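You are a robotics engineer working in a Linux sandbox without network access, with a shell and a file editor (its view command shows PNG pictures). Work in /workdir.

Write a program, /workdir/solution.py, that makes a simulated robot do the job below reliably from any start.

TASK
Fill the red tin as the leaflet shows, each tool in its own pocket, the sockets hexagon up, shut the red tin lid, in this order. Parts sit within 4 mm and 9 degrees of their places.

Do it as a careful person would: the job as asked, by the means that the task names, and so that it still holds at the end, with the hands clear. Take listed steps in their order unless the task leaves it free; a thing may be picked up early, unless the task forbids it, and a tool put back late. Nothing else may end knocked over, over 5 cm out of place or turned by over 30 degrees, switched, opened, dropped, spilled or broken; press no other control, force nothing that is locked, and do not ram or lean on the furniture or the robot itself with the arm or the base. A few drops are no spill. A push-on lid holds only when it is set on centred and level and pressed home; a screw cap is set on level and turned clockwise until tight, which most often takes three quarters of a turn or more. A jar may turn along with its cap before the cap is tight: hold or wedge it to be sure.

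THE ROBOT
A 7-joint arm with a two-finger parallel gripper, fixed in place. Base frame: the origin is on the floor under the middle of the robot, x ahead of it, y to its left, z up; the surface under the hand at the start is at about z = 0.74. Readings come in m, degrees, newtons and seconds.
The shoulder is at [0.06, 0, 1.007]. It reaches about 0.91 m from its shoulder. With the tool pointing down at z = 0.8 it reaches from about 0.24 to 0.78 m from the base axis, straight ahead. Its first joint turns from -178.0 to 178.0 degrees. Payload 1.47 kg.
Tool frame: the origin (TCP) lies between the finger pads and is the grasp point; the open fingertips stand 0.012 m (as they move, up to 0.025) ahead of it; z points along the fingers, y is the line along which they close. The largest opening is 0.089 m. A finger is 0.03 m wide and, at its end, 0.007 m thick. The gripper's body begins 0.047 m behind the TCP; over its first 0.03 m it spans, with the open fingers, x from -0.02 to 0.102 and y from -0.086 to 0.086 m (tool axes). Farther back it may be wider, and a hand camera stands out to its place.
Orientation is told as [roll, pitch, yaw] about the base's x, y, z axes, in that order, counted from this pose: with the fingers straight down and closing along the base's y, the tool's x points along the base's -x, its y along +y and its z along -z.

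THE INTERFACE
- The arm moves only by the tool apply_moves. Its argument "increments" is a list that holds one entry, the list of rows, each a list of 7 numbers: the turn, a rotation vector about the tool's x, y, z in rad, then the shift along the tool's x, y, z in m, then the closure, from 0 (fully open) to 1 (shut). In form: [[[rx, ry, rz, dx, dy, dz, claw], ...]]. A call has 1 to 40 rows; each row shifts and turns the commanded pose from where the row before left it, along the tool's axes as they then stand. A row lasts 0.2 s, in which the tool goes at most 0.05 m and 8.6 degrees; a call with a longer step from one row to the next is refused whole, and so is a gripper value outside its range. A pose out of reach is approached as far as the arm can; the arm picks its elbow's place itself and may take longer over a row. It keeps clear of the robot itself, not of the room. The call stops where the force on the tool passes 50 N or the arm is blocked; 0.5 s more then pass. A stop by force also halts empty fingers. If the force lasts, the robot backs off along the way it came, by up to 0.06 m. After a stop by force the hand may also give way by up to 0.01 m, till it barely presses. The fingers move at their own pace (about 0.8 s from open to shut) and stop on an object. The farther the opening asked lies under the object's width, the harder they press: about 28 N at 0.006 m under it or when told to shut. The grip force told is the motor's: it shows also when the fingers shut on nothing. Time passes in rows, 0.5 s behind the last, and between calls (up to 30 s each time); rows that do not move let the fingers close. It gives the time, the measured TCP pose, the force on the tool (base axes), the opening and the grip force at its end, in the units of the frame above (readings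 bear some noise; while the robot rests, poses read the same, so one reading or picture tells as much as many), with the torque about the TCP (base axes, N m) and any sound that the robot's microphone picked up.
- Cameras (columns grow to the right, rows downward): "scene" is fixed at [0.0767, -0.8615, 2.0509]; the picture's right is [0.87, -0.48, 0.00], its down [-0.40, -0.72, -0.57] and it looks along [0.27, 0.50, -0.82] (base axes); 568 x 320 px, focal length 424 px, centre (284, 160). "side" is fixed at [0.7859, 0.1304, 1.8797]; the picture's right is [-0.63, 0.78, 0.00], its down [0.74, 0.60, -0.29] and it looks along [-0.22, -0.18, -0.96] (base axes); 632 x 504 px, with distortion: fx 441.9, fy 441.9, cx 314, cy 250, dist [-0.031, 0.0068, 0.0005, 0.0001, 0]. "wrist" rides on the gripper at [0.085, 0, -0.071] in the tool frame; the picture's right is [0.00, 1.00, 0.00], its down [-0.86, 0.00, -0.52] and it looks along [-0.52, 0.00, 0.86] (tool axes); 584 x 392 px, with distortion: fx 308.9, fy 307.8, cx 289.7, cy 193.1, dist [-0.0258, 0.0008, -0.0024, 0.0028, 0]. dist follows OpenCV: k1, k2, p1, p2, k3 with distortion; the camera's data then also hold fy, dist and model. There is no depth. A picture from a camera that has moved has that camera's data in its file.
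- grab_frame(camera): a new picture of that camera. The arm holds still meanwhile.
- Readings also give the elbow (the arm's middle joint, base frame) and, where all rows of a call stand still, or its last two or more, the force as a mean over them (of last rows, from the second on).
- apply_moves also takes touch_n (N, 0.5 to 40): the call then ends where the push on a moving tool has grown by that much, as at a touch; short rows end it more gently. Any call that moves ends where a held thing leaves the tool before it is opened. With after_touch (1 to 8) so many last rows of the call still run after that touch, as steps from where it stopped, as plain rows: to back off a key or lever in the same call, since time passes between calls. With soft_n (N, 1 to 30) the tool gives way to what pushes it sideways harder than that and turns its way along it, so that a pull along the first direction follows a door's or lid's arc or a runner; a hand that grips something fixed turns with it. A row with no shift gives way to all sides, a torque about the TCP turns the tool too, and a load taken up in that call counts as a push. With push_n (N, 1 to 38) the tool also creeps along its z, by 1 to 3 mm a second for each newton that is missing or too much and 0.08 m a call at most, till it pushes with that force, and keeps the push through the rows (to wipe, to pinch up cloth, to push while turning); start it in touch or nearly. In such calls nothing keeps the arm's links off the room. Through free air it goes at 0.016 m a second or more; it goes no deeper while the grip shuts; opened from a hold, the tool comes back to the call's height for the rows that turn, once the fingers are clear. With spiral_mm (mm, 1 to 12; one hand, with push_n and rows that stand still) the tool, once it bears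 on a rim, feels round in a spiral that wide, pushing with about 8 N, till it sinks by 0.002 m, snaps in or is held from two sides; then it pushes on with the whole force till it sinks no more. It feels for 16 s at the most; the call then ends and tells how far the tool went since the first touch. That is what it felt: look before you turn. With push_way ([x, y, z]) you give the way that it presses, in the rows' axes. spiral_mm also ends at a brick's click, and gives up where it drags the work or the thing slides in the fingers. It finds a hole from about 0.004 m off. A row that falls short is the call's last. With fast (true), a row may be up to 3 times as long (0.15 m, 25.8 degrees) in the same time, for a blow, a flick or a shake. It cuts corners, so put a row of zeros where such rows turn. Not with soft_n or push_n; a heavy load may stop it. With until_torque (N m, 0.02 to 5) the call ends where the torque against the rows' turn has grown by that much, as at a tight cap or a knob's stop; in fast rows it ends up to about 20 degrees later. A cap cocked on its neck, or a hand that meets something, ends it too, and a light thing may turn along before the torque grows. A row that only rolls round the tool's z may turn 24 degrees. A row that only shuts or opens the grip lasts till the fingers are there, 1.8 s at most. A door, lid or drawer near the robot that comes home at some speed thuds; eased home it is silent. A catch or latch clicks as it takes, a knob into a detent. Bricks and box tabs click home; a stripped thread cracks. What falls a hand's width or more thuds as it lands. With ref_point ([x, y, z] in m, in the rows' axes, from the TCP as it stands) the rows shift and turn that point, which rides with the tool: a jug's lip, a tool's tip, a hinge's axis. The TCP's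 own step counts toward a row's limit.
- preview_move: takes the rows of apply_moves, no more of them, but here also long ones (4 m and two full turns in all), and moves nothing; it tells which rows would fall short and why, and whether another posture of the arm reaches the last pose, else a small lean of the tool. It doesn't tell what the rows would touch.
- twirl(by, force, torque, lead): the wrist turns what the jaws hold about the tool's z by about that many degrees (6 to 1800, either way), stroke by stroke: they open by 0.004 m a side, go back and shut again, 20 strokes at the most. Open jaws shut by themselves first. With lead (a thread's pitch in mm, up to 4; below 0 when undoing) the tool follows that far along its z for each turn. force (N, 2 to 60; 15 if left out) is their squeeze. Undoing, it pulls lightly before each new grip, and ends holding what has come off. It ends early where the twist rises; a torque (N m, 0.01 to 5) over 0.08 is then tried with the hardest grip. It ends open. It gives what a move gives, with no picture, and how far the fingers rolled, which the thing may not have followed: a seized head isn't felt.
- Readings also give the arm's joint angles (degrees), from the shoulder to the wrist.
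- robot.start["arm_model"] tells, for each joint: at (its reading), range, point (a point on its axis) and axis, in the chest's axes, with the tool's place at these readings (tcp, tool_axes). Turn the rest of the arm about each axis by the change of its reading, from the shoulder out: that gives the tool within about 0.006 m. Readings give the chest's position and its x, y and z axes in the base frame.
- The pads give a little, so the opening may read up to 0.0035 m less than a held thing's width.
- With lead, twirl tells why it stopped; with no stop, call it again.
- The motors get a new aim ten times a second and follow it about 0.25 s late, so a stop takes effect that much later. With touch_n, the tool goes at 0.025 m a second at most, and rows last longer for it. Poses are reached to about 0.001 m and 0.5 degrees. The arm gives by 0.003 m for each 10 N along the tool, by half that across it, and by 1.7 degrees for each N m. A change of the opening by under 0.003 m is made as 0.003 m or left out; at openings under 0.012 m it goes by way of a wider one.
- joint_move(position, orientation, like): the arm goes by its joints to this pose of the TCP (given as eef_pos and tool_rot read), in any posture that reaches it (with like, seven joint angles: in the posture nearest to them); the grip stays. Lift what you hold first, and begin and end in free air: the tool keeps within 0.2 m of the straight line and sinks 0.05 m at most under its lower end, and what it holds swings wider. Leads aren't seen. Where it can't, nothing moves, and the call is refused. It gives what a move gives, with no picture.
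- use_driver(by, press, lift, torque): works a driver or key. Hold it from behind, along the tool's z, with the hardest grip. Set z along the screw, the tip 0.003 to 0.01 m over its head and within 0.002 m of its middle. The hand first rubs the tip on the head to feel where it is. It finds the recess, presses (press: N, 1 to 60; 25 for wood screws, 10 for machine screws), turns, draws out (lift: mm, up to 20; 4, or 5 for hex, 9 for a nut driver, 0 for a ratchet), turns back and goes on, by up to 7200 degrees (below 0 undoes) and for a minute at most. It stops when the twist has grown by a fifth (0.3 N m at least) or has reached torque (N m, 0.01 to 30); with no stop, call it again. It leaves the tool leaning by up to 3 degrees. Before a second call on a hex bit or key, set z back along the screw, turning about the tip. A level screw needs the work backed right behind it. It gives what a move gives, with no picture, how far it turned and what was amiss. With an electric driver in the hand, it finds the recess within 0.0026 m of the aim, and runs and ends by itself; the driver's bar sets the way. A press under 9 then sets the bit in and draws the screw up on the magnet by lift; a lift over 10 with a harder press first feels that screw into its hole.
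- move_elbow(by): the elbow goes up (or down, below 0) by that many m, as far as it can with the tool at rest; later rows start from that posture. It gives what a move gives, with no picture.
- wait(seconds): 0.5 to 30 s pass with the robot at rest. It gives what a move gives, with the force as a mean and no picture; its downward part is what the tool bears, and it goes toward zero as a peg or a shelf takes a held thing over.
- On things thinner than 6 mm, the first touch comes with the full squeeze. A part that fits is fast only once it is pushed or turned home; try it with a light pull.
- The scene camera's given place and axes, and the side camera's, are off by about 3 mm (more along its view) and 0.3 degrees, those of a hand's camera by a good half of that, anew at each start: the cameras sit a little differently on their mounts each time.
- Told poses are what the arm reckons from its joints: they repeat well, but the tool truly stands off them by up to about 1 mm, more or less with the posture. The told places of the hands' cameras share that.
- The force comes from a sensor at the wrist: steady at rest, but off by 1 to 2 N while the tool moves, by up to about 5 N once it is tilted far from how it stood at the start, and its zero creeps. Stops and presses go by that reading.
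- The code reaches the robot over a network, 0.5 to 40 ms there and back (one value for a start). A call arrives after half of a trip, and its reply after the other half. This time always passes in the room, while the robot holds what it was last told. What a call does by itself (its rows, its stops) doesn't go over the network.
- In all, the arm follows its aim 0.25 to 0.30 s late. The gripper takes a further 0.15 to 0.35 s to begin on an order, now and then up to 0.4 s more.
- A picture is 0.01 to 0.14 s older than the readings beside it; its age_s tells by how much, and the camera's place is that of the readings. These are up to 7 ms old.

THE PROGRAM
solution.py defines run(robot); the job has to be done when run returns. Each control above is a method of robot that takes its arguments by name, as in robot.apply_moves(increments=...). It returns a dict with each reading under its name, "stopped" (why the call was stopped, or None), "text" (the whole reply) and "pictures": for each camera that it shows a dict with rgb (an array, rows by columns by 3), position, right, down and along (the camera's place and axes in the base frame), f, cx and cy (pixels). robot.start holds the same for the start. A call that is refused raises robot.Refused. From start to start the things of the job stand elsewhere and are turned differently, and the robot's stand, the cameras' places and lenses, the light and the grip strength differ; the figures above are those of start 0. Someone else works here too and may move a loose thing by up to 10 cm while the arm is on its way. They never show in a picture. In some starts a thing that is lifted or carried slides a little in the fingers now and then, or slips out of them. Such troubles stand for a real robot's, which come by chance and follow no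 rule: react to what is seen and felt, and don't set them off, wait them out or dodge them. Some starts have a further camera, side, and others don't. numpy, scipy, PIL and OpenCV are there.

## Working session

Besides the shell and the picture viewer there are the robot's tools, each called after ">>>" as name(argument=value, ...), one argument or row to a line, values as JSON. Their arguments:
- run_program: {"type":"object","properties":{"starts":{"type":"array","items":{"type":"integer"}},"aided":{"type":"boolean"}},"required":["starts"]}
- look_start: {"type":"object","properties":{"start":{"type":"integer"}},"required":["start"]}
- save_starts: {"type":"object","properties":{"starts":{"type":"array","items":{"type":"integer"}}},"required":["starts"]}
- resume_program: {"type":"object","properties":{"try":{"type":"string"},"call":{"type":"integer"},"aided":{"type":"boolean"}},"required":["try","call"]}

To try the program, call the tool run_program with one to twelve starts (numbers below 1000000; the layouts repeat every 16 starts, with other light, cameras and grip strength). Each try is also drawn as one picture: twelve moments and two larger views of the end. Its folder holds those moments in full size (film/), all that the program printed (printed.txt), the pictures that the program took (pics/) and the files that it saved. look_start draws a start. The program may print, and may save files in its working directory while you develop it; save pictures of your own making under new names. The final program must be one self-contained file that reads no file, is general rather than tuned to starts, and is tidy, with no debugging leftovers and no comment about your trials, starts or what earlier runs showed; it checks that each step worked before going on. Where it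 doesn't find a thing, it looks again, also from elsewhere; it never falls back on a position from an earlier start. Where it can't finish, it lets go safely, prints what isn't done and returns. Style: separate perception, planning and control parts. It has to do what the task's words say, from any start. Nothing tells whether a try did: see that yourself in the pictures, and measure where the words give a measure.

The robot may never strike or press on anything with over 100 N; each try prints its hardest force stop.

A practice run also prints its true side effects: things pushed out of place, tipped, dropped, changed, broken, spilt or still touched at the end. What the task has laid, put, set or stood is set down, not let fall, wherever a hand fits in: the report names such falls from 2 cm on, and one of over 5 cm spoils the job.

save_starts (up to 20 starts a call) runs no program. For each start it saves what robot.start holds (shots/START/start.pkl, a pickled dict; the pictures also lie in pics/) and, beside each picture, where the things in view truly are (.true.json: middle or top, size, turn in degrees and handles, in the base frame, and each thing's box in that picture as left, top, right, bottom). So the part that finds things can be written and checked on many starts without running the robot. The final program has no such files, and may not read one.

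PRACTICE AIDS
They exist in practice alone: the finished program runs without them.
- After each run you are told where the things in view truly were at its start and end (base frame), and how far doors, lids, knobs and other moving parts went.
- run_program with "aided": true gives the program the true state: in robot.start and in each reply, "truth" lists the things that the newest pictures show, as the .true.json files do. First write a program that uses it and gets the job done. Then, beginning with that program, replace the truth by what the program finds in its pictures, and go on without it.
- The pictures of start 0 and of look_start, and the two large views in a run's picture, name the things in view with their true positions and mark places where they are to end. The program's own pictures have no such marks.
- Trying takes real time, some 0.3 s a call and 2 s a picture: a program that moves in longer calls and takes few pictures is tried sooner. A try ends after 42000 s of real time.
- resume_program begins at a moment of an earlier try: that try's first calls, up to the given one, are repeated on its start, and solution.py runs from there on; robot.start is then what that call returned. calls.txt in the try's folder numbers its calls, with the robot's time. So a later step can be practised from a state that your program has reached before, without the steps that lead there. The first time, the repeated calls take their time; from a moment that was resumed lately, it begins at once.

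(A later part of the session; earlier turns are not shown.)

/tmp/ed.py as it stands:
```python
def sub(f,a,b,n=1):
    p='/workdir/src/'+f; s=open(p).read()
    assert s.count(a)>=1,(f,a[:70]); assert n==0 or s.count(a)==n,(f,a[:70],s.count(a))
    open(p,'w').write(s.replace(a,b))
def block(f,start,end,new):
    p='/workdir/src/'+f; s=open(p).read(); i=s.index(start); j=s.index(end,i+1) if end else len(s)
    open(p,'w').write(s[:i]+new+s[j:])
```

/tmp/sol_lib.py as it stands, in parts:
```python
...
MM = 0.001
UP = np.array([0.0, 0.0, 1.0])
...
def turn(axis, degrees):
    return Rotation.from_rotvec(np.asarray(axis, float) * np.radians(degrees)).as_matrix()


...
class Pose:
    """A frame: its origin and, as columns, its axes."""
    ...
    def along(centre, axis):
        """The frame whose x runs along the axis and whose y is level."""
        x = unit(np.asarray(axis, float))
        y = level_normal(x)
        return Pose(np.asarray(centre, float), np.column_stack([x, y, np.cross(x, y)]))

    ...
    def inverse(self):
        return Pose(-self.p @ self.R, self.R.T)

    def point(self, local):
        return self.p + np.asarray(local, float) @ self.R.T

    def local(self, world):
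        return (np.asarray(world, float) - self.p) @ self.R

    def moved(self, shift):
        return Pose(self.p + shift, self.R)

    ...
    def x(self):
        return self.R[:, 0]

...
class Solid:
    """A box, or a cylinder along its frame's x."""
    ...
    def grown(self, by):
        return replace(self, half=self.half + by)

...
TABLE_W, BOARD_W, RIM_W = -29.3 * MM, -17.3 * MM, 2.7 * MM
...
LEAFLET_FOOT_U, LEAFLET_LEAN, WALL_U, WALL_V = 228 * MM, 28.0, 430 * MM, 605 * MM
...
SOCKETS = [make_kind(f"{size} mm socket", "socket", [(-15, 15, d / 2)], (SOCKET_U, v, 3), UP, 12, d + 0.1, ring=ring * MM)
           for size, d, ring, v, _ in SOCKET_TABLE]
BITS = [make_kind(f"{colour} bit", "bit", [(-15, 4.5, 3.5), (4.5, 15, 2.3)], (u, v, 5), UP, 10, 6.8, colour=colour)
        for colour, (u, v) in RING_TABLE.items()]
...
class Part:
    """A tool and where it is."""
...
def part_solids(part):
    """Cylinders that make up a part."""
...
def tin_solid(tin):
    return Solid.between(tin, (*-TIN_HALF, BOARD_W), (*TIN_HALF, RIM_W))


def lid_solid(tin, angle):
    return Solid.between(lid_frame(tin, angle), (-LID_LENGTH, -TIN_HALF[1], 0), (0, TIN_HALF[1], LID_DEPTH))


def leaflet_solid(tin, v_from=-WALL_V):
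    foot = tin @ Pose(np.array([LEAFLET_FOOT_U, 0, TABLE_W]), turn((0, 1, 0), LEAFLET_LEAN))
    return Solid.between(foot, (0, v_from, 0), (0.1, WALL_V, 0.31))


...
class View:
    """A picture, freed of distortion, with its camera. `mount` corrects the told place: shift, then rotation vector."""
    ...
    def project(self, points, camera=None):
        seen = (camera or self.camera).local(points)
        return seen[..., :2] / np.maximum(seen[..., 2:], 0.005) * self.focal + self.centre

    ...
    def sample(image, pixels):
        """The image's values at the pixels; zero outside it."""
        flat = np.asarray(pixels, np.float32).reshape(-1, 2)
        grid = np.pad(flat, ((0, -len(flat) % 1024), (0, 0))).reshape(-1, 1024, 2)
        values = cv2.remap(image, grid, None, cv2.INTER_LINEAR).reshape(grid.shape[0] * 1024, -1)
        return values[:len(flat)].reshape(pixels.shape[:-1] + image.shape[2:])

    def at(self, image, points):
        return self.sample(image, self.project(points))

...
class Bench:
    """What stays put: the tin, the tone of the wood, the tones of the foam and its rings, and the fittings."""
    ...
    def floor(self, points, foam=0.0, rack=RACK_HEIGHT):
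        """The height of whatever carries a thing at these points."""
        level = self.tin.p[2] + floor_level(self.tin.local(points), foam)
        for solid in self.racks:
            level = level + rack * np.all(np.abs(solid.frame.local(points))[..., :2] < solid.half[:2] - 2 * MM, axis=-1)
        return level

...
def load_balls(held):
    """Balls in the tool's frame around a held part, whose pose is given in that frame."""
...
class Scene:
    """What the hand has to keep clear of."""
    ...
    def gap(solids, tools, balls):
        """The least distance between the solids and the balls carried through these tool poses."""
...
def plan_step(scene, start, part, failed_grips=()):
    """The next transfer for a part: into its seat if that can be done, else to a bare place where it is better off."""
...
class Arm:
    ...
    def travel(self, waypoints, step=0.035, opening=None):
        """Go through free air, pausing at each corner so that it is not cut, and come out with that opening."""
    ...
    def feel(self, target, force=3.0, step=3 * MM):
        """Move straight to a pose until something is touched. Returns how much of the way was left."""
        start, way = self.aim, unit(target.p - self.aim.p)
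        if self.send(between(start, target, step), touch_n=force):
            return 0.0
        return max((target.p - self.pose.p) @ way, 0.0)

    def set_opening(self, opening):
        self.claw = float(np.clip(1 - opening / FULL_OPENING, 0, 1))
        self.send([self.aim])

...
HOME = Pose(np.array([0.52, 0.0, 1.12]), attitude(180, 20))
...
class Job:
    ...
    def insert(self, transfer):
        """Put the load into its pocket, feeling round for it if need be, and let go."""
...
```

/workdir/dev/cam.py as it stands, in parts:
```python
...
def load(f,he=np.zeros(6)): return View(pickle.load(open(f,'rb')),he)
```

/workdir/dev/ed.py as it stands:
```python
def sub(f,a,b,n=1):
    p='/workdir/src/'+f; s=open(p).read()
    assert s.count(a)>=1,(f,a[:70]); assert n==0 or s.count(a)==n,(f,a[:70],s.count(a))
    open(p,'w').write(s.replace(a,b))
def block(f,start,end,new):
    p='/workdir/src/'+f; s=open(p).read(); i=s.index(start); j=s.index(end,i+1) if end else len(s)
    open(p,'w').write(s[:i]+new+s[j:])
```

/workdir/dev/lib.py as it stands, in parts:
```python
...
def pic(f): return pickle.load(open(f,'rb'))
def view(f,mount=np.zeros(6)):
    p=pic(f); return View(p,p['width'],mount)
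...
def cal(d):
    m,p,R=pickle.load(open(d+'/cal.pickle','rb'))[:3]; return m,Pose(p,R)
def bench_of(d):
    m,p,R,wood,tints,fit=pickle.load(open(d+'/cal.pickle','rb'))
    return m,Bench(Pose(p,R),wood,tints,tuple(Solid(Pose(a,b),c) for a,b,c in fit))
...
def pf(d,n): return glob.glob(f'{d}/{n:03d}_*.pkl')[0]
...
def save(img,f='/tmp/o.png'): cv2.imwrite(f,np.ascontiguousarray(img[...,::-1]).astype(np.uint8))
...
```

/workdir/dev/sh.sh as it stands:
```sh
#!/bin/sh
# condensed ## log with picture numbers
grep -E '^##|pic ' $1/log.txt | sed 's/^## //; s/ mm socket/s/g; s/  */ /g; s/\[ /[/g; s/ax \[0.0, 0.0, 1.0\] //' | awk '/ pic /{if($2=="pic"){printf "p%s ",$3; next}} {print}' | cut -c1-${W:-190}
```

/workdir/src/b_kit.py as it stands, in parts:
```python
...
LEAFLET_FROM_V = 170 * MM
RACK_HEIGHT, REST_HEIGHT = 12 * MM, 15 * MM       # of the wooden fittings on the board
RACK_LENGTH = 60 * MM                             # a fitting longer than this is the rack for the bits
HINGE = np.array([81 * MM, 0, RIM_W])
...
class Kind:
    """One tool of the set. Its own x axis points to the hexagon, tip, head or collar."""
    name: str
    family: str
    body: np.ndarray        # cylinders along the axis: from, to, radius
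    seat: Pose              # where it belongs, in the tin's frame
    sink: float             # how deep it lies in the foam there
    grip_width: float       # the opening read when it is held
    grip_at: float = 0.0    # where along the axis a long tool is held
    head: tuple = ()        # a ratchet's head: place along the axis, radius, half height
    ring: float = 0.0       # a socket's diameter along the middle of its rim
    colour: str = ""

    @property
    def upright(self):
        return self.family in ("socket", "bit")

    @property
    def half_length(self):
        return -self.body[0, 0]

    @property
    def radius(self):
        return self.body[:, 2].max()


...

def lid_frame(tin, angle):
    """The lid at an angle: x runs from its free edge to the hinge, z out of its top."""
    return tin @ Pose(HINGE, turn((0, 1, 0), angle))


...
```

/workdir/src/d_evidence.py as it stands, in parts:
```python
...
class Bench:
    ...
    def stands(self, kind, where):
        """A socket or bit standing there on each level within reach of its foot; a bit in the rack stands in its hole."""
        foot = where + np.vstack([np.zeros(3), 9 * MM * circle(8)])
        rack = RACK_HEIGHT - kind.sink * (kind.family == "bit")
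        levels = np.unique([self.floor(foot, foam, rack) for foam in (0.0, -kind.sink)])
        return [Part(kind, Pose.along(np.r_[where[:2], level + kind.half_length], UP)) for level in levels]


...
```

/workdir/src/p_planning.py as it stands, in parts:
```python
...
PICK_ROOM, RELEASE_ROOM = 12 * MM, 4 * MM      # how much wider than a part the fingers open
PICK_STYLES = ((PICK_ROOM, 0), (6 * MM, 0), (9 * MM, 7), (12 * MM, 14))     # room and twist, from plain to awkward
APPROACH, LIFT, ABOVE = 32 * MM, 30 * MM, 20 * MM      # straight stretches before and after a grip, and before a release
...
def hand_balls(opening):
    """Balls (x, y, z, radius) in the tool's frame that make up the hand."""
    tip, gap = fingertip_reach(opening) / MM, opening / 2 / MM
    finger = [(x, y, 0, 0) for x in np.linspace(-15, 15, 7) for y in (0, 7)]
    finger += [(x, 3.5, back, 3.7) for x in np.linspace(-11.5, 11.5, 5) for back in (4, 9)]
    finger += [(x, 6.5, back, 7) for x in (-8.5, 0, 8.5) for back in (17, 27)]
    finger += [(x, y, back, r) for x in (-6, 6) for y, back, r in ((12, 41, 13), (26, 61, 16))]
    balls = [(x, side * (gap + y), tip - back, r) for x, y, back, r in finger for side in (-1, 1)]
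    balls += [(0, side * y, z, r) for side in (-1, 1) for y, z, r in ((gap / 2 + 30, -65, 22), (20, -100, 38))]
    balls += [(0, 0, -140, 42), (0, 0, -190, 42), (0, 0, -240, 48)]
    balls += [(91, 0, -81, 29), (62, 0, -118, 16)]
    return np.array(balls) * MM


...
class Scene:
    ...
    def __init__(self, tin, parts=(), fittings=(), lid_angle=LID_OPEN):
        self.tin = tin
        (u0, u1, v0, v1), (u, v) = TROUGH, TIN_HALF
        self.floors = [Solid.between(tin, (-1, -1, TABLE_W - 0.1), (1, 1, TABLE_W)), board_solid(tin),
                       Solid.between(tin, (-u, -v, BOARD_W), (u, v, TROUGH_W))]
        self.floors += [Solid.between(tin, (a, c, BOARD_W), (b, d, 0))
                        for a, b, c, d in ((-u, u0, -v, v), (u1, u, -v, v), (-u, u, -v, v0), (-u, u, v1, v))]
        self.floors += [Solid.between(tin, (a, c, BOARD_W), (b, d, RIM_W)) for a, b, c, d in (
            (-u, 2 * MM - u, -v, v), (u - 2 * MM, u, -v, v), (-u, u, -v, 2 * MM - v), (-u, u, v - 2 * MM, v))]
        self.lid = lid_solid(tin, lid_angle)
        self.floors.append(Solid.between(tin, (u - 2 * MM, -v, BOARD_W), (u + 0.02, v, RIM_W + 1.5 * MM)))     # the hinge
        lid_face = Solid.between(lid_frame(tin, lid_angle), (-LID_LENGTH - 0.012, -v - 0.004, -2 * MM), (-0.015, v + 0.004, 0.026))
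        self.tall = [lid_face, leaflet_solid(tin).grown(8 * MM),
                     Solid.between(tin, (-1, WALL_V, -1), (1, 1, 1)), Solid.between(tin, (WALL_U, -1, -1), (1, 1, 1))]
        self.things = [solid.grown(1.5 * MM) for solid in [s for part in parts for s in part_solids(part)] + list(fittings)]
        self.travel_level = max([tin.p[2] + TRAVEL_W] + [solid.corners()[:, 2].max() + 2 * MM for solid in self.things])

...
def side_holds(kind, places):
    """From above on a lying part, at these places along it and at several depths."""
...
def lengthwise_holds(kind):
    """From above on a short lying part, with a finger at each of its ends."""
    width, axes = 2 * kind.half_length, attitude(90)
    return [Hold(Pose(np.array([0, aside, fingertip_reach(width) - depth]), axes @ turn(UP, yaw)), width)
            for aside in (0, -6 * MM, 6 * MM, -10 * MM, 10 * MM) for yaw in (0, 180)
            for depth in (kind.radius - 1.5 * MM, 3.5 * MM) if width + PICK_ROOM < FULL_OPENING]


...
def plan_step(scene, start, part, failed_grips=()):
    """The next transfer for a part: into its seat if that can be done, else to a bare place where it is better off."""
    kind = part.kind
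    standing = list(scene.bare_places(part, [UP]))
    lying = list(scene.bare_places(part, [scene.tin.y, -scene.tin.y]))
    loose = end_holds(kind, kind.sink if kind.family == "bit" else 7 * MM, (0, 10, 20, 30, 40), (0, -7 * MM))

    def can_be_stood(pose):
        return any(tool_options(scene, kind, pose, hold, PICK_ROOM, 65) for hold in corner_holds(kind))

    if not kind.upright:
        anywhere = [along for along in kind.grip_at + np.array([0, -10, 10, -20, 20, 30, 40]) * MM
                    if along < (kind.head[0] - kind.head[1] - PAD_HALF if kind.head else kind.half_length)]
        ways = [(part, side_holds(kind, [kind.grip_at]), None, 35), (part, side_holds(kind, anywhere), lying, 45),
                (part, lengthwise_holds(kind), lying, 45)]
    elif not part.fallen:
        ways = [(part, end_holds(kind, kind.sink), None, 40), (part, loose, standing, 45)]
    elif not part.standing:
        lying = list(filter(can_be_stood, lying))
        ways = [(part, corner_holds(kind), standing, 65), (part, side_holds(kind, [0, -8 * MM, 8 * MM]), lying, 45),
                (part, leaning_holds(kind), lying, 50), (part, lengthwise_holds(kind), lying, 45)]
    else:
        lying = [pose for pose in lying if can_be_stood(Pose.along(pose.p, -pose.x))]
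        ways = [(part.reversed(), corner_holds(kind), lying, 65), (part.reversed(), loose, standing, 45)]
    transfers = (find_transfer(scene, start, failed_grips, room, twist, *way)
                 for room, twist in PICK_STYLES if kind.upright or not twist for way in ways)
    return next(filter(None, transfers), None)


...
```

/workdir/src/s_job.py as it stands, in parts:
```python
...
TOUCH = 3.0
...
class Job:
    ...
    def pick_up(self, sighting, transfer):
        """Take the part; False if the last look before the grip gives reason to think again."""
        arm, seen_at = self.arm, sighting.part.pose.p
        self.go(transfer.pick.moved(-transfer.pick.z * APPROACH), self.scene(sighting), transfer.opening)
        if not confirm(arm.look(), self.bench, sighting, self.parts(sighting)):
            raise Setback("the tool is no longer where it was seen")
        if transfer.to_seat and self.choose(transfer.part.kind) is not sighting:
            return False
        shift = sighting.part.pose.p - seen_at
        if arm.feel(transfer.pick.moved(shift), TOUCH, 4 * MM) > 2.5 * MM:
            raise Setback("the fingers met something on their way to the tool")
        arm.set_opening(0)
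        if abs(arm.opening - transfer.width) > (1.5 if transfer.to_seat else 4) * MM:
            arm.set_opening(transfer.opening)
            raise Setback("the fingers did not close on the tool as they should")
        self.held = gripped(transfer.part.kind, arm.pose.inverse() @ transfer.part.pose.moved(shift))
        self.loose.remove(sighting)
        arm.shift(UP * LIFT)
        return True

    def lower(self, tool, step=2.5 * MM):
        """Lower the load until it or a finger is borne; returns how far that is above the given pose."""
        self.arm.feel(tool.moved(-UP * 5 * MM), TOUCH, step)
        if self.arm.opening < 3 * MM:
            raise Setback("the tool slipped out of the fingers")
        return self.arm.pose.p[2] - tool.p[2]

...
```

```bash
cd /workdir && W=170 dev/sh.sh runs/019_start87 | sed 's/\(p[0-9]* \)\{2,\}\(p[0-9]* \)/\2/' | awk '/p426/{c=22} c>0{print; c--}'; grep -E '^(150[6-9]|152[7-9]|154[7-9]) ' runs/019_start87/log.txt | cut -c1-150;  cat > /tmp/t.py <<'E'
import sys; sys.path.insert(0,'/workdir/dev')
from lib import *
d='runs/019_start87'; m,b=bench_of(d)
d2='runs/019_start85'; m2,b2=bench_of(d2)
save(np.vstack([np.hstack([view(pf(d,n),m).rgb for n in (451,456)]),np.hstack([view(pf(d2,n),m2).rgb for n in (248,249)])]))
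E
python3 /tmp/t.py
```

```text
p426 p427 in_its_seat NOTSEATED checkseat yellow bit [16. -102. 5.] | true green bit e [-0.2 23.9 0.2] yaw 166.0 tilt 0 
in_its_seat checktin green bit [16. -126. 5.] | true green bit e [-0.2 -0.1 0.2] yaw 166.0 tilt 0 
in_its_seat checktin blue bit [-16. -78. 5.] | true blue bit e [-0.1 -0. 0.2] yaw -87.0 tilt 0 
in_its_seat checktin orange bit [-16. -102. 5.] | true orange bit e [-0.2 -0. 0.2] yaw -75.0 tilt 0 
in_its_seat checktin white bit [-16. -126. 5.] | true white bit e [-0.2 -0. 0.2] yaw -90.0 tilt 0 
in_its_seat checktin short extension [-51.9 -79.5 -0.3] ax [0.0, 1.0, 0.0] | true blue bit e [-36. -1.4 -5.1] yaw -87.0 tilt 0 
p428 p429 in_its_seat checktin 22s [57.9 119.7 3. ] | true 22s e [0.2 -0.5 0.2] yaw -55.0 tilt 0 
in_its_seat checktin 19s [57.9 81.9 3. ] | true 19s e [0.2 -1.3 0.2] yaw 93.0 tilt 0 
in_its_seat checktin 17s [57.9 47.2 3. ] | true 17s e [0.1 -1. 0.2] yaw 77.0 tilt 0 
in_its_seat checktin 15s [57.9 14.9 3. ] | true 15s e [0. -0.3 0.2] yaw 15.0 tilt 0 
in_its_seat checktin large ratchet [14.3 42.6 -1. ] ax [-0.0, -1.0, 0.0] | true large ratchet e [0.5 -1.5 -6.8] yaw -90.0 tilt 0 
in_its_seat checktin small ratchet [-20. 63.6 -1. ] ax [0.0, 1.0, 0.0] | true small ratchet e [-0.8 0.6 -7.8] yaw 90.0 tilt 0 
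in_its_seat checktin long extension [-51.9 59.8 -0.3] ax [0.0, 1.0, 0.0] | true long extension e [0.3 -0.1 -0.1] yaw -90.0 tilt 11 
p443 survey 2 loose, 1 missing, rough: red bit[142 288]; red bit[-57 -67] (6s)
p446 study 3 views NOTHING at [-57.1 -67. 15. ] 
p450 study 4 views red bit [143.2 287.2 -2.4] ax [0.9, -0.44, -0.0] | true yellow bit e [-0.1 -0.2 0.9] yaw -116.0 tilt 90 
plan_step VIA red bit pick [154. -6. 0.] place [90. -6. 0.] w 7.0 o 19.0 goal [50. 300. -13.8] 
p451 confirm red bit [143.2 287.2 -2.4] ax [0.9, -0.44, -0.0] | true yellow bit e [-0.1 -0.2 0.9] yaw -116.0 tilt 90 
SETBACK yellowbit the fingers did not close on the tool as they should call 1509 pic 451 ['pick_up', 'carry_out', 'put_away', '_put2']
p455 study 4 views red bit [141.5 284. -2.4] ax [0.89, -0.46, -0.0] | true yellow bit e [-0.8 -0.3 0.8] yaw 172.0 tilt 90 
plan_step VIA red bit pick [152. -6. 0.] place [90. -6. 0.] w 7.0 o 13.0 goal [50. 300. -13.8] 
p456 confirm red bit [141.5 284. -2.4] ax [0.89, -0.46, -0.0] | true yellow bit e [-0.8 -0.3 0.8] yaw 172.0 tilt 90 
1506 pic 451 yellowbit_pickup
1507 apply 8 {'touch_n': 3.0} t 2661.3 [0.7081, 0.2006, 0.791] [0.2, -6.1, 153.7] F [0.5, 0.7, 0.2] w 0.0192 0.0 [17, 59, -3, 55, 7, 71, 40]  
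1508 apply 1  t 2662.7 [0.7089, 0.2002, 0.7932] [0.1, -6.0, 153.7] F [0.6, 0.1, 3.7] w 0.0 21.7 [17, 59, -3, 55, 7, 71, 40]  
1509 apply 1  t 2663.8 [0.7078, 0.201, 0.7912] [0.1, -6.0, 153.7] F [0.4, 0.4, 0.3] w 0.0188 0.0 [17, 59, -3, 56, 7, 70, 40]  
1527 apply 8 {'touch_n': 3.0} t 2698.2 [0.7061, 0.1966, 0.7903] [0.0, -5.9, 152.5] F [0.4, 0.2, 0.5] w 0.0128 0.0 [18, 58, -5, 58, 9, 69, 39]  
1528 apply 1  t 2699.5 [0.7065, 0.1968, 0.7933] [-0.1, -5.8, 152.5] F [0.9, 0.5, 2.6] w 0.0 22.1 [18, 58, -5, 58, 9, 69, 39]  
1529 apply 1  t 2700.7 [0.7063, 0.1969, 0.791] [-0.1, -6.3, 152.5] F [0.4, 0.5, 0.1] w 0.0128 0.1 [18, 58, -5, 57, 9, 70, 39]  
1547 apply 8 {'touch_n': 3.0} t 2730.5 [0.705, 0.1941, 0.791] [0.2, -5.7, 161.9] F [0.5, 0.6, 0.4] w 0.016 0.0 [8, 59, 15, 57, -10, 70, 38]  
1548 apply 1  t 2731.8 [0.7058, 0.1944, 0.7931] [0.1, -5.6, 161.9] F [1.2, 1.0, 3.3] w 0.0 21.7 [8, 58, 15, 57, -10, 70, 38]  
1549 apply 1  t 2733.0 [0.7051, 0.1932, 0.7909] [0.0, -6.1, 161.9] F [0.2, 0.5, 0.4] w 0.016 0.1 [8, 59, 15, 57, -10, 70, 38]  
```

View /tmp/o.png

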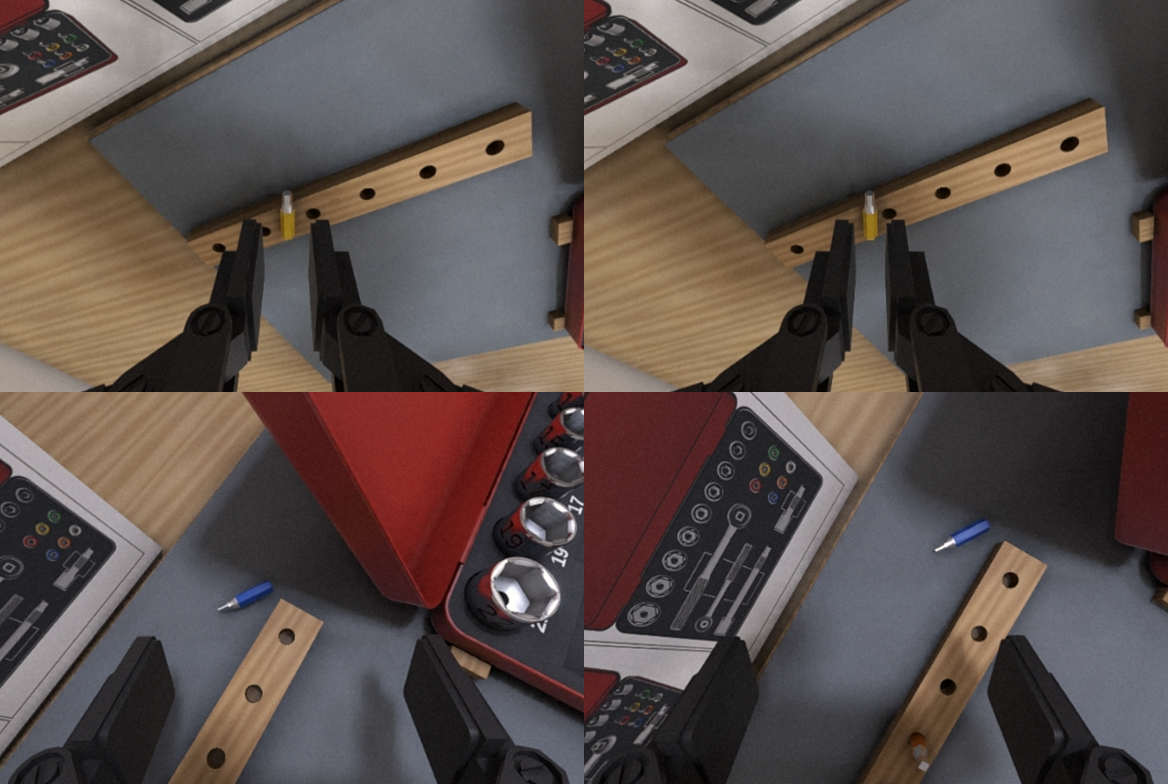

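```bash
cd /workdir && cat > dev/slips.py <<'E'
import glob,re,sys,numpy as np
for f in sorted(glob.glob('runs/*/log.txt')):
    L=open(f).read().split('\n'); grip=None; kind=''; n=0
    for i,l in enumerate(L):
        m=re.match(r'(\d+) apply (\d+) .*? t ([\d.]+) \[(.*?)\].* w ([\d.]+) ([\d.]+)',l)
        k=re.match(r'\d+ pic \d+ (\w+?)_',l)
        if k: kind=k[1]
        if not m: continue
        p=np.array(m[4].split(','),float); w,g=float(m[5]),float(m[6])
        if m[2]=='1' and g>10 and w>.004: grip=(p,float(m[3])); n+=1
        if 'held thing left' in l and 'CHAOS' not in l and grip: print(f[5:-8],kind,'grip#',n,'moved',np.round((p-grip[0])*1e3),'dt',round(float(m[3])-grip[1],1),'rows',m[2],re.search(r'row \d+',l)[0])
E
python3 dev/slips.py; ls -d runs/01[2-9]* | wc -l
```

```text
014_start44 13mmsocke grip# 5 moved [  59. -104.   58.] dt 3.2 rows 18 row 6
014_start45 13mmsocke grip# 6 moved [ 0. -1. 31.] dt 1.5 rows 5 row 5
014_start45 bluebit grip# 12 moved [-187.   -2.   41.] dt 3.8 rows 23 row 9
014_start45 longexten grip# 17 moved [ 1.  0. 31.] dt 1.3 rows 5 row 5
014_start49 11mmsocke grip# 7 moved [  4. -70.  48.] dt 3.2 rows 15 row 5
014_start51 largeratc grip# 15 moved [ 0.  0. 31.] dt 1.4 rows 5 row 5
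018_start71 12mmsocke grip# 8 moved [-52. -33.  49.] dt 2.8 rows 22 row 4
018_start75 shortexte grip# 21 moved [-12. 244.  57.] dt 4.9 rows 20 row 13
019_start85 13mmsocke grip# 12 moved [-1. -0. 30.] dt 1.1 rows 5 row 5
019_start87 redbit grip# 21 moved [-0.  0. 31.] dt 1.3 rows 5 row 5
26
```

```bash
cd /workdir && cat > dev/t_plan4.py <<'E'
# lying bits / sockets round the rack
from lib import *
import collections
rng=np.random.default_rng(int(sys.argv[1])); m,b0=bench_of('runs/019_start85'); cnt=collections.Counter(); T=[]
fam=sys.argv[3] if len(sys.argv)>3 else 'bit'
if len(sys.argv)>4:
  for f in b0.fittings: print(b0.tin.local(f.frame.p)*1e3,f.half*1e3)
it=0
while it<int(sys.argv[2]):
    tin=Pose(np.array([rng.choice([.555,.605]),-.232+.05*rng.integers(5),.7693]),np.eye(3))
    if tin.p[0]>.6 and tin.p[1]>-.05: continue
    fit=[Solid(tin@b0.tin.inverse()@f.frame,f.half) for f in b0.fittings]; b=Bench(tin,None,None,fit)
    if fam=='bit': k=BITS[0]; u,v=rng.normal(135,22),185+30*rng.integers(6)+rng.normal(0,20); others=[Part(j,tin@j.seat) for j in SOCKETS]
    else: k=SOCKETS[rng.integers(9)]; u,v=rng.uniform(60,210),rng.uniform(160,360); others=[Part(j,Pose.along(tin.point((.137,.185+.03*i,0)),UP)) for i,j in enumerate(BITS)]
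    a=rng.uniform(0,6.28); ax=np.array([np.cos(a),np.sin(a),0])
    c=tin.point((u*MM,v*MM,0)); c[2]=b.floor(c)+k.radius
    q=Part(k,Pose.along(c,ax)); B=load_balls(q); B[:,3]-=.0003
    if Scene.gap(fit+[tin_solid(tin),lid_solid(tin,130),leaflet_solid(tin)]+[s for o in others for s in part_solids(o)],[Pose(np.zeros(3),np.eye(3))],B)<0: continue
    it+=1
    sc=Scene(tin,others,fit); t0=time.time(); t=plan_step(sc,HOME,q); T.append(time.time()-t0)
    cnt['FAIL' if t is None else type(t).__name__]+=1
    if t is None: print(k.name[:2],round(u),round(v),'ang',round(np.degrees(a))%180,'z',round((c[2]-.752)*1e3),tin.p[:2],flush=True)
print(cnt,np.percentile(T,[50,90,100]))
E
(timeout 550 python3 dev/t_plan4.py 1 90 bit 1 > /tmp/a.txt &  timeout 550 python3 dev/t_plan4.py 2 70 socket > /tmp/b.txt; wait); cat /tmp/a.txt /tmp/b.txt
```

```text
[136.  260.5 -11.3] [91.  13.5  6. ]
[ 53.5 153.   -9.8] [10.   2.5  7.5]
[  54.  -153.    -9.8] [10.5  2.5  7.5]
[  42.5 -302.    -9.8] [3.68 3.68 7.5 ]
[  13.  -338.    -9.8] [10.5  4.5  7.5]
[ -33.  -339.    -9.8] [13.5  4.5  7.5]
[ -39.5 -260.    -9.8] [2.5 4.  7.5]
[ -52.5 -305.5   -9.8] [3.  4.  7.5]
[-54.  153.5  -9.8] [ 3.  10.5  7.5]
[ -56.  -152.5   -9.8] [9.5 2.  7.5]
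[-86.5 115.   -9.8] [9.5 3.  7.5]
[ -86.5 -115.    -9.8] [9.5 3.  7.5]
re 136 320 ang 104 z 15 [ 0.56 -0.23]
re 129 179 ang 175 z 15 [ 0.6  -0.18]
re 137 325 ang 115 z 15 [ 0.6  -0.13]
re 142 289 ang 109 z 15 [ 0.6  -0.23]
re 111 326 ang 50 z 3 [ 0.56 -0.08]
re 154 273 ang 94 z 3 [ 0.56 -0.08]
re 133 218 ang 95 z 15 [ 0.56 -0.18]
re 153 234 ang 89 z 3 [ 0.56 -0.23]
re 139 311 ang 54 z 15 [ 0.6  -0.18]
re 138 261 ang 60 z 15 [ 0.6  -0.23]
re 133 172 ang 25 z 15 [ 0.6  -0.13]
re 130 287 ang 96 z 15 [ 0.56 -0.23]
re 112 316 ang 59 z 3 [ 0.56 -0.23]
re 131 181 ang 53 z 15 [ 0.6  -0.08]
re 143 255 ang 177 z 15 [ 0.6  -0.08]
re 127 173 ang 51 z 15 [ 0.56 -0.18]
re 154 176 ang 92 z 3 [ 0.6  -0.18]
re 136 362 ang 167 z -9 [ 0.6  -0.23]
re 139 251 ang 104 z 15 [ 0.56 -0.03]
re 147 142 ang 112 z 3 [ 0.56 -0.03]
re 159 197 ang 70 z 3 [ 0.56 -0.03]
re 185 200 ang 47 z 3 [ 0.6  -0.23]
re 137 281 ang 103 z 15 [ 0.56 -0.18]
re 144 283 ang 132 z 15 [ 0.6  -0.13]
re 137 183 ang 13 z 15 [ 0.56 -0.23]
re 143 153 ang 22 z 3 [ 0.56 -0.18]
re 142 185 ang 14 z 15 [ 0.56 -0.03]
Counter({'Transfer': 63, 'FAIL': 27}) [0.26 0.94 1.37]
13 76 161 ang 146 z 9 [ 0.56 -0.13]
22 202 182 ang 155 z 15 [ 0.56 -0.03]
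10 169 181 ang 166 z 8 [ 0.56 -0.23]
15 96 171 ang 170 z 11 [ 0.6  -0.23]
22 175 188 ang 160 z 15 [ 0.6  -0.08]
17 197 182 ang 54 z 12 [ 0.6  -0.23]
Counter({'Transfer': 64, 'FAIL': 6}) [0.31 0.87 1.45]
```

```bash
cd /workdir && python3 - <<'E'
import sys; sys.path.insert(0,'dev')
from ed import *
sub('b_kit.py','''RACK_HEIGHT, REST_HEIGHT = 12 * MM, 15 * MM       # of the wooden fittings on the board
''','''RACK_HEIGHT, REST_HEIGHT = 11 * MM, 15 * MM       # of the wooden fittings on the board
RACK_HOLE = 9 * MM                                # its depth
''')
sub('d_evidence.py','RACK_HEIGHT - kind.sink * (kind.family == "bit")','RACK_HEIGHT - RACK_HOLE * (kind.family == "bit")')
sub('p_planning.py','''        self.things = [solid.grown(1.5 * MM) for solid in [s for part in parts for s in part_solids(part)] + list(fittings)]
''','''        self.things = [solid.grown(1.5 * MM) for part in parts for solid in part_solids(part)]
        self.things += [fitting.grown(0 if is_rack(fitting) else 1.5 * MM) for fitting in fittings]
''')
sub('d_evidence.py','''    @property
    def racks(self):
        return [fitting for fitting in self.fittings if fitting.half.max() > RACK_LENGTH / 2]
''','''    @property
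    def racks(self):
        return list(filter(is_rack, self.fittings))
''')
sub('b_kit.py','''def lid_frame(tin, angle):''','''def is_rack(fitting):
    return fitting.half.max() > RACK_LENGTH / 2


def lid_frame(tin, angle):''')
sub('p_planning.py','(9 * MM, 7), (12 * MM, 14))','(9 * MM, 7), (12 * MM, 14), (18 * MM, 25))')
sub('p_planning.py','''(part, side_holds(kind, [0, -8 * MM, 8 * MM]), lying, 45),''','''(part, side_holds(kind, np.array([0, -8, 8, -14, 14, -20]) * MM), lying, 45),''')
sub('p_planning.py','for aside in (0, -6 * MM, 6 * MM, -10 * MM, 10 * MM) for yaw','for aside in np.array([0, -6, 6, -10, 10, -12.5, 12.5]) * MM for yaw')
E
sed -i 's/^it=0$/it=0; b0=replace(b0,fittings=[Solid(f.frame.moved(-UP*.0005),f.half-(0,0,.0005)) if is_rack(f) else f for f in b0.fittings])/' dev/t_plan4.py
(timeout 550 python3 dev/t_plan4.py 1 120 bit > /tmp/a.txt &  timeout 550 python3 dev/t_plan4.py 2 100 socket > /tmp/b.txt; wait); cat /tmp/a.txt /tmp/b.txt
```

```text
re 154 176 ang 92 z 3 [ 0.6  -0.18]
re 136 362 ang 167 z -9 [ 0.6  -0.23]
re 147 142 ang 112 z 3 [ 0.56 -0.03]
re 159 197 ang 70 z 3 [ 0.56 -0.03]
re 143 153 ang 22 z 3 [ 0.56 -0.18]
re 141 364 ang 156 z -9 [ 0.56 -0.03]
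Counter({'Transfer': 114, 'FAIL': 6}) [0.37 0.56 1.81]
13 76 161 ang 146 z 9 [ 0.56 -0.13]
10 169 181 ang 166 z 8 [ 0.56 -0.23]
15 96 171 ang 170 z 11 [ 0.6  -0.23]
22 175 188 ang 160 z 15 [ 0.6  -0.08]
Counter({'Transfer': 96, 'FAIL': 4}) [0.44 0.83 3.84]
```

```bash
cd /workdir && python3 - <<'E'
import sys; sys.path.insert(0,'dev')
from ed import *
sub('s_job.py','''        arm.set_opening(0)
        if abs(arm.opening - transfer.width)''','''        if transfer.part.kind.family == "bit" and not transfer.part.standing:
            self.skim_ground()
        arm.set_opening(0)
        if abs(arm.opening - transfer.width)''')
sub('s_job.py','''    def lower(self, tool''','''    def skim_ground(self):
        """Feel for the ground under the fingertips and stop just above it, so that they get under a thin part's middle."""
        arm, planned = self.arm, self.arm.aim
        touched = arm.feel(planned.moved(-UP * 4 * MM), TOUCH, 1.5 * MM) > 0
        arm.travel([arm.aim.moved(UP * 1.3 * MM) if touched else planned])

    def lower(self, tool''')
E
W=170 dev/sh.sh runs/019_start87 | grep -B4 -A4 'fingers met'; grep -E '^36[4-7] ' runs/019_start87/log.txt | cut -c1-170;  W=170 dev/sh.sh runs/019_start87 | grep -B3 -A2 -E 'p(38|98) study' | cut -c1-400 | sed 's/\(p[0-9]* \)\{2,\}\(p[0-9]* \)/\2/'
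```

```text
lower short -0.6 
p133 p134 in_its_seat checkseat 17s [57.9 47.2 3. ] | true 17s e [0.1 -1. 0.2] yaw 77.0 tilt 0 
plan_step VIA 15s pick [-90. -10. 0.] place [-90. -10. 0.] w 21.5 o 33.5 goal [70. 220. -2.3] 
p135 confirm 15s [193.6 166.6 -2.3] | true 15s e [0. 1.1 -0.1] yaw 15.0 tilt 0 19.7/0.5 
SETBACK 15mmsocke the fingers met something on their way to the tool call 366 pic 135 ['pick_up', 'carry_out', 'put_away', '_put2']
p136 p137 p138 study 3 views 15s [193.9 165.3 -2.3] | true 15s e [0.4 -0.1 -0.1] yaw 15.0 tilt 0 19.4/0.1 18.8/0.2 19.6/0.1 
plan_step VIA 15s pick [-75. -30. -0.] place [-75. -30. -0.] w 21.5 o 33.5 goal [70. 220. -2.3] 
p139 confirm 15s [194. 164.3 -2.3] | true 15s e [0.4 -1.1 -0.1] yaw 15.0 tilt 0 19.1/0.4 
lower short -0.2 
364 apply 20  t 680.1 [0.7499, 0.0991, 0.8199] [-0.3, -10.0, -90.2] F [-0.6, 0.3, -0.1] w 0.0336 0.0 [10, 61, 4, 48, -14, 74, -74]  
365 pic 135 15mmsocke_pickup
366 apply 8 {'touch_n': 3.0} t 682.0 [0.7502, 0.0971, 0.8057] [0.0, -10.2, -90.3] F [-1.1, 0.4, 1.4] w 0.0336 0.1 [9, 61, 4, 50, -14, 72, -74] stopped in row 7: the force
367 apply 5  t 683.5 [0.7493, 0.0968, 0.8386] [0.0, -10.1, -90.3] F [-0.8, 0.4, 0.1] w 0.0336 0.0 [9, 59, 4, 48, -14, 75, -74]  
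p29 study 3 views 11s [27.9 178. -2.3] | true 11s e [0.3 -0.1 -0.1] yaw -32.0 tilt 0 14.2/0.1 14.2/0.1 14.4/0.1 
p32 study 3 views 12s [194.7 255.6 -2.3] | true 12s e [0.3 0.1 -0.1] yaw 23.0 tilt 0 15.4/0.1 15.4/0.2 15.4/0.1 
p35 study 3 views 22s [56.5 290.5 -2.3] | true 22s e [0.2 0.3 -0.1] yaw -54.0 tilt 0 26.8/0.2 27.2/0.2 26.8/0.3 
p38 study 3 views NOTHING at [-18.2 292.2 -2.3] 
p41 study 3 views 17s [-3.7 348.3 -2.3] | true 17s e [0.1 0.2 -0.1] yaw 83.0 tilt 0 21.5/0.1 21.5/0.1 21.1/0.5 
p44 study 3 views 14s [-109.7 364.9 -14.3] | true 14s e [0.2 0.1 -0.1] yaw -30.0 tilt 0 17.8/0.1 17.8/0.1 17.2/0.4 
--
p78 study 3 views red bit [136.4 305.5 -0.3] | true white bit e [0.1 0.2 -0.1] yaw -90.0 tilt 0 
p81 study 3 views red bit [136. 335.2 -0.3] | true yellow bit e [-0.2 -0.1 -0.1] yaw -90.0 tilt 0 
p95 survey 21 loose, 19 missing, rough: 19 mm soc[-59 328]; 11 mm soc[61 -56]; 11 mm soc[64 -87] (6s)
p98 study 3 views NOTHING at [64.4 -87.2 15. ] 
p101 study 3 views NOTHING at [61.4 -55.8 3. ] 
p104 study 3 views 19s [-59.2 328.5 -2.3] | true 19s e [-0.4 -0.4 -0.1] yaw 93.0 tilt 0 23.6/0.2 23.8/0.1 23.6/0.4 
```

```bash
cd /workdir && ls runs/019_start87/film | head -20; python3 - <<'E'
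import sys; sys.path.insert(0,'/workdir/dev')
from lib import *
p=pic(pf('runs/019_start87',135))
for n,t in p['truth'].items():
    if 'tin' in n or 'leaflet' in n: print(n,t)
E
```

```text
00_0s.png
01_50s.png
02_157s.png
03_264s.png
04_422s.png
05_814s.png
06_1009s.png
07_1386s.png
08_1708s.png
09_2102s.png
10_2869s.png
11_3024s.png
red tin lid {'name': 'red tin lid', 'centre': [0.703, -0.082, 0.822], 'handles': [[0.745, -0.082, 0.896]], 'moves': 'turns', 'axis': [0.0, 1.0, 0.0], 'pivot': [0.636, -0.082, 0.772], 'now': 130.0, 'shut_open': [0.0, 130.0], 'seen': 134}
red tin {'name': 'red tin', 'centre': [0.555, -0.082, 0.762], 'size': [0.292, 0.16, 0.02], 'yaw': -90.0, 'tilt': 0, 'foot_top_z': [0.752, 0.772], 'seen': 134}
socket set leaflet {'name': 'socket set leaflet', 'centre': [0.88, 0.302, 0.873], 'size': [0.42, 0.193, 0.265], 'yaw': -90.0, 'tilt': 0, 'foot_top_z': [0.74, 1.005], 'seen': 116}
```

View /workdir/runs/019_start87/film.png

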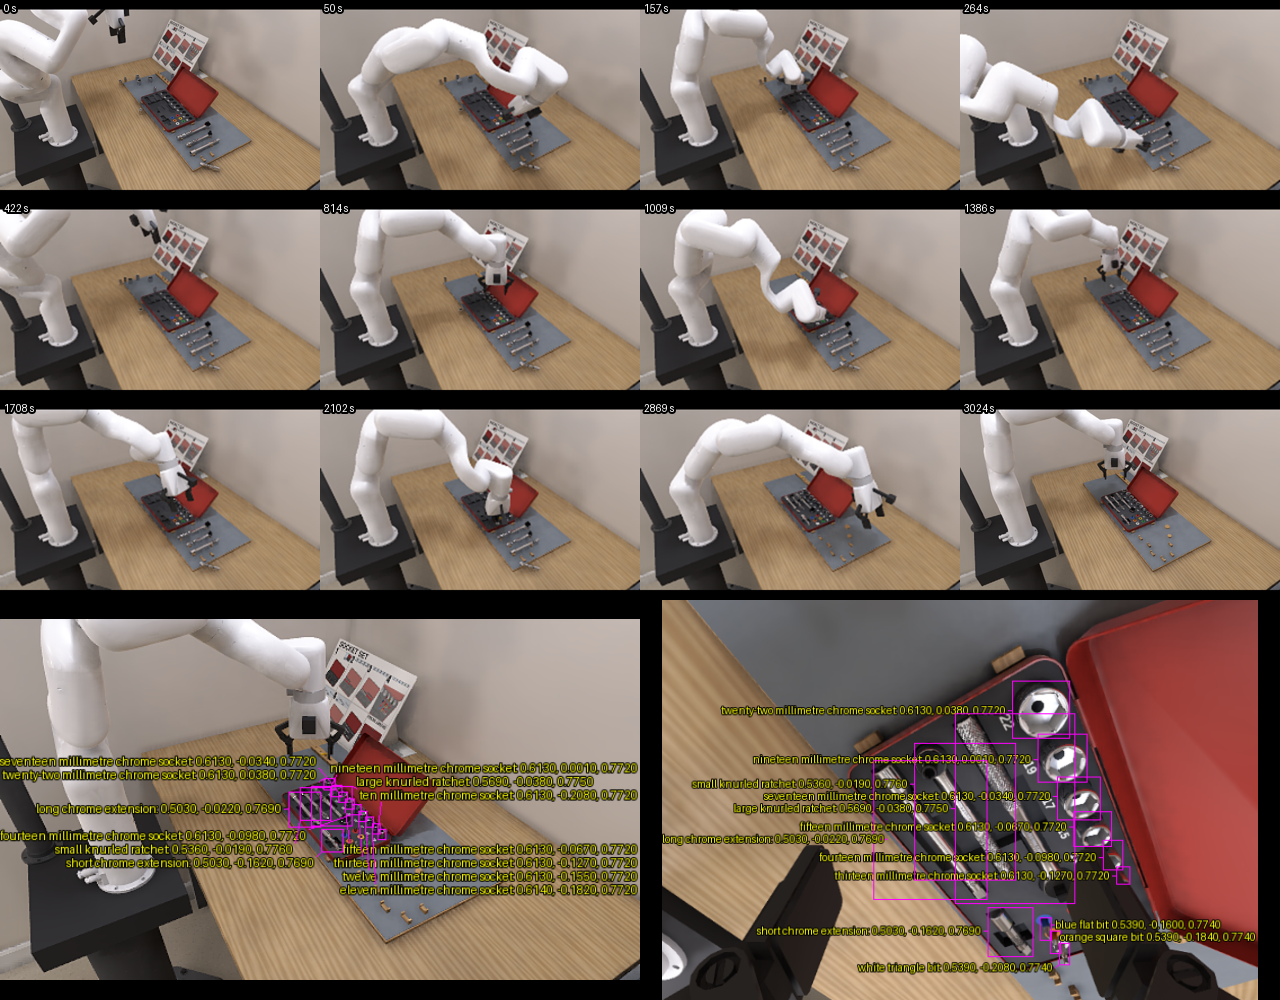

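```bash
cd /workdir && python3 - <<'E'
import sys; sys.path.insert(0,'dev')
from ed import *
sub('p_planning.py','''    balls += [(0, 0, -140, 42),''','''    balls += [(-16, 0, -100, 38), (0, 0, -140, 42),''')
E
(timeout 500 python3 dev/t_plan3.py 1 130 | tail -5 > /tmp/a.txt &  timeout 550 python3 dev/t_plan4.py 2 100 socket > /tmp/b.txt; wait); cat /tmp/a.txt /tmp/b.txt; ls view pics | head -30
cat > /tmp/t.py <<'E'
import sys; sys.path.insert(0,'/workdir/dev')
from lib import *
best=[]
for d in ['runs/019_start82','runs/019_start85','runs/019_start87','runs/018_start68']:
  m,b=bench_of(d); foot=b.tin @ Pose(np.array([LEAFLET_FOOT_U, 0, TABLE_W]), turn((0, 1, 0), LEAFLET_LEAN))
  g=foot.point(np.stack(np.broadcast_arrays(0.0,np.arange(.60,.17,-.0005)[None,:],np.arange(.31,0,-.0005)[:,None]),-1))
  tot=np.zeros(g.shape); W=np.zeros(g.shape[:2])
  for f in sorted(glob.glob(d+'/[0-9]*.pkl'))[:200]:
    p=pic(f); v=View(p,p['width'],m); px=v.project(g[::20,::20]); ok=(v.sample(v.free,px)>.5)&(v.camera.local(g[::20,::20])[...,2]>.05)
    best.append((ok.mean(),f,d))
best.sort(reverse=True); print(best[:4])
_,f,d=best[0]; m,b=bench_of(d); foot=b.tin @ Pose(np.array([LEAFLET_FOOT_U, 0, TABLE_W]), turn((0, 1, 0), LEAFLET_LEAN))
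g=foot.point(np.stack(np.broadcast_arrays(0.0,np.arange(.60,.17,-.0005)[None,:],np.arange(.31,0,-.0005)[:,None]),-1)); v=view(f,m); save(v.at(v.rgb,g))
E
python3 /tmp/t.py
```

```text
Counter({'S12': 86, 'T12': 11}) [0.68 1.11 1.77]
13 76 161 ang 146 z 9 [ 0.56 -0.13]
10 169 181 ang 166 z 8 [ 0.56 -0.23]
15 96 171 ang 170 z 11 [ 0.6  -0.23]
22 175 188 ang 160 z 15 [ 0.6  -0.08]
Counter({'Transfer': 96, 'FAIL': 4}) [0.45 1.12 3.22]
pics:

view:
a.png
b.png
c.png
m.png
s.png
truth.txt
w0.png
w1.png
w2.png
w3.png
[(np.float64(0.25806451612903225), 'runs/019_start87/115_17mmsocke_survey.pkl', 'runs/019_start87'), (np.float64(0.2565641410352588), 'runs/019_start87/008_22mmsocke_survey.pkl', 'runs/019_start87'), (np.float64(0.2550637659414854), 'runs/018_start68/008_22mmsocke_survey.pkl', 'runs/018_start68'), (np.float64(0.25206301575393847), 'runs/019_start85/129_13mmsocke_survey.pkl', 'runs/019_start85')]
```

View /tmp/o.png

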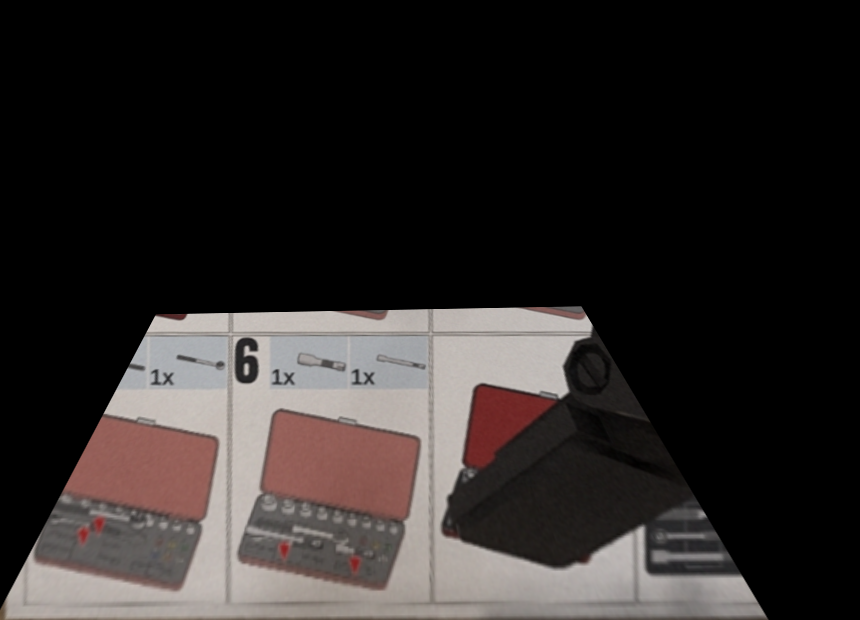

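```bash
cd /workdir && ls runs/002_start0 runs/003_start0 | head -30; ls runs/00[2-7]*/pics 2>/dev/null | head -5; cat > /tmp/t.py <<'E'
import sys; sys.path.insert(0,'/workdir/dev')
from lib import *
best=[]
def grid(tin):
    foot=tin @ Pose(np.array([LEAFLET_FOOT_U, 0, TABLE_W]), turn((0, 1, 0), LEAFLET_LEAN))
    return foot.point(np.stack(np.broadcast_arrays(0.0,np.arange(.60,.17,-.0004)[None,:],np.arange(.31,0.13,-.0004)[:,None]),-1))
for d in sorted(glob.glob('runs/00[2-7]*'))+['runs/019_start87','runs/019_start85']:
  for f in sorted(glob.glob(d+'/*.pkl')):
    try:
      p=pic(f); v=View(p,None); t=p['truth'] if 'truth' in p else None
    except Exception as e: continue
    try: tin=cal(d)[1]
    except Exception: tin=Pose(np.array([0.555,-0.232,.7693]),np.eye(3)) if 0 else None
    if tin is None:
      import json; tr=json.load(open('shots/0/pics/000_wrist.true.json')) if os.path.exists('shots/0/pics/000_wrist.true.json') else None
      try: c=[x for x in (tr if isinstance(tr,list) else tr['things']) if x['name']=='red tin'][0]['centre']
      except Exception: continue
      tin=Pose(np.array([c[0],c[1],.7693]),np.eye(3))
    g=grid(tin)[::25,::25]; ok=(v.sample(v.free,v.project(g))>.5)&(v.camera.local(g)[...,2]>.05)
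    best.append((ok.mean()/np.linalg.norm(v.camera.p-g.mean((0,1))),f,tin))
best.sort(key=lambda b:-b[0]); print([b[:2] for b in best[:4]])
_,f,tin=best[0]; v=View(pic(f),None); save(v.at(v.rgb,grid(tin)))
E
python3 /tmp/t.py
```

```text
runs/002_start0:
b0.pkl
b1.pkl
b2.pkl
calls.txt
film
film.png
l0.pkl
l1.pkl
l2.pkl
l3.pkl
l4.pkl
l5.pkl
l6.pkl
pics
printed.txt
solution.py
t0.pkl
t1.pkl
t2.pkl
t3.pkl
t4.pkl

runs/003_start0:
c00.pkl
c01.pkl
c02.pkl
c03.pkl
c04.pkl
c05.pkl
runs/002_start0/pics:
000_scene.json
000_scene.png
000_side.json
000_side.png
[(np.float64(0.23951452544829735), 'runs/019_start87/115_17mmsocke_survey.pkl'), (np.float64(0.21641657186029287), 'runs/019_start85/129_13mmsocke_survey.pkl'), (np.float64(0.21141005533770968), 'runs/019_start87/337_bluebit_survey.pkl'), (np.float64(0.2100457386625967), 'runs/019_start85/234_bluebit_survey.pkl')]
```

View /tmp/o.png

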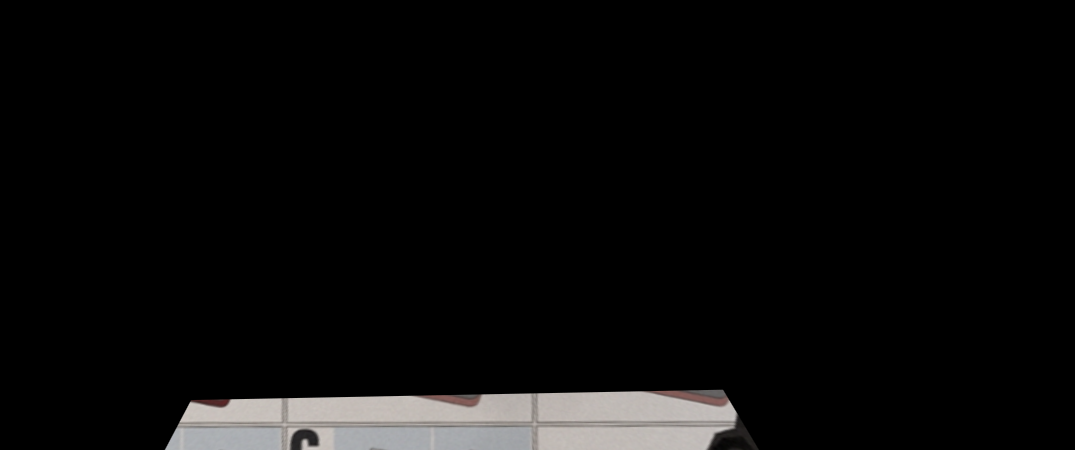

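```bash
cd /workdir && python3 - <<'E'
import pickle,numpy as np,cv2
def get(f):
    p=pickle.load(open(f,'rb'))
    while not (isinstance(p,dict) and 'rgb' in p):
        p=p[0] if isinstance(p,(list,tuple)) else p.get('wrist') or p.get('pictures')
    return np.asarray(p['rgb'])
ims=[get(f'runs/002_start0/l{i}.pkl') for i in range(6)]
cv2.imwrite('/tmp/o.png',np.vstack([np.hstack(ims[:3]),np.hstack(ims[3:6])])[...,::-1])
E
```

```text
(no output)
```

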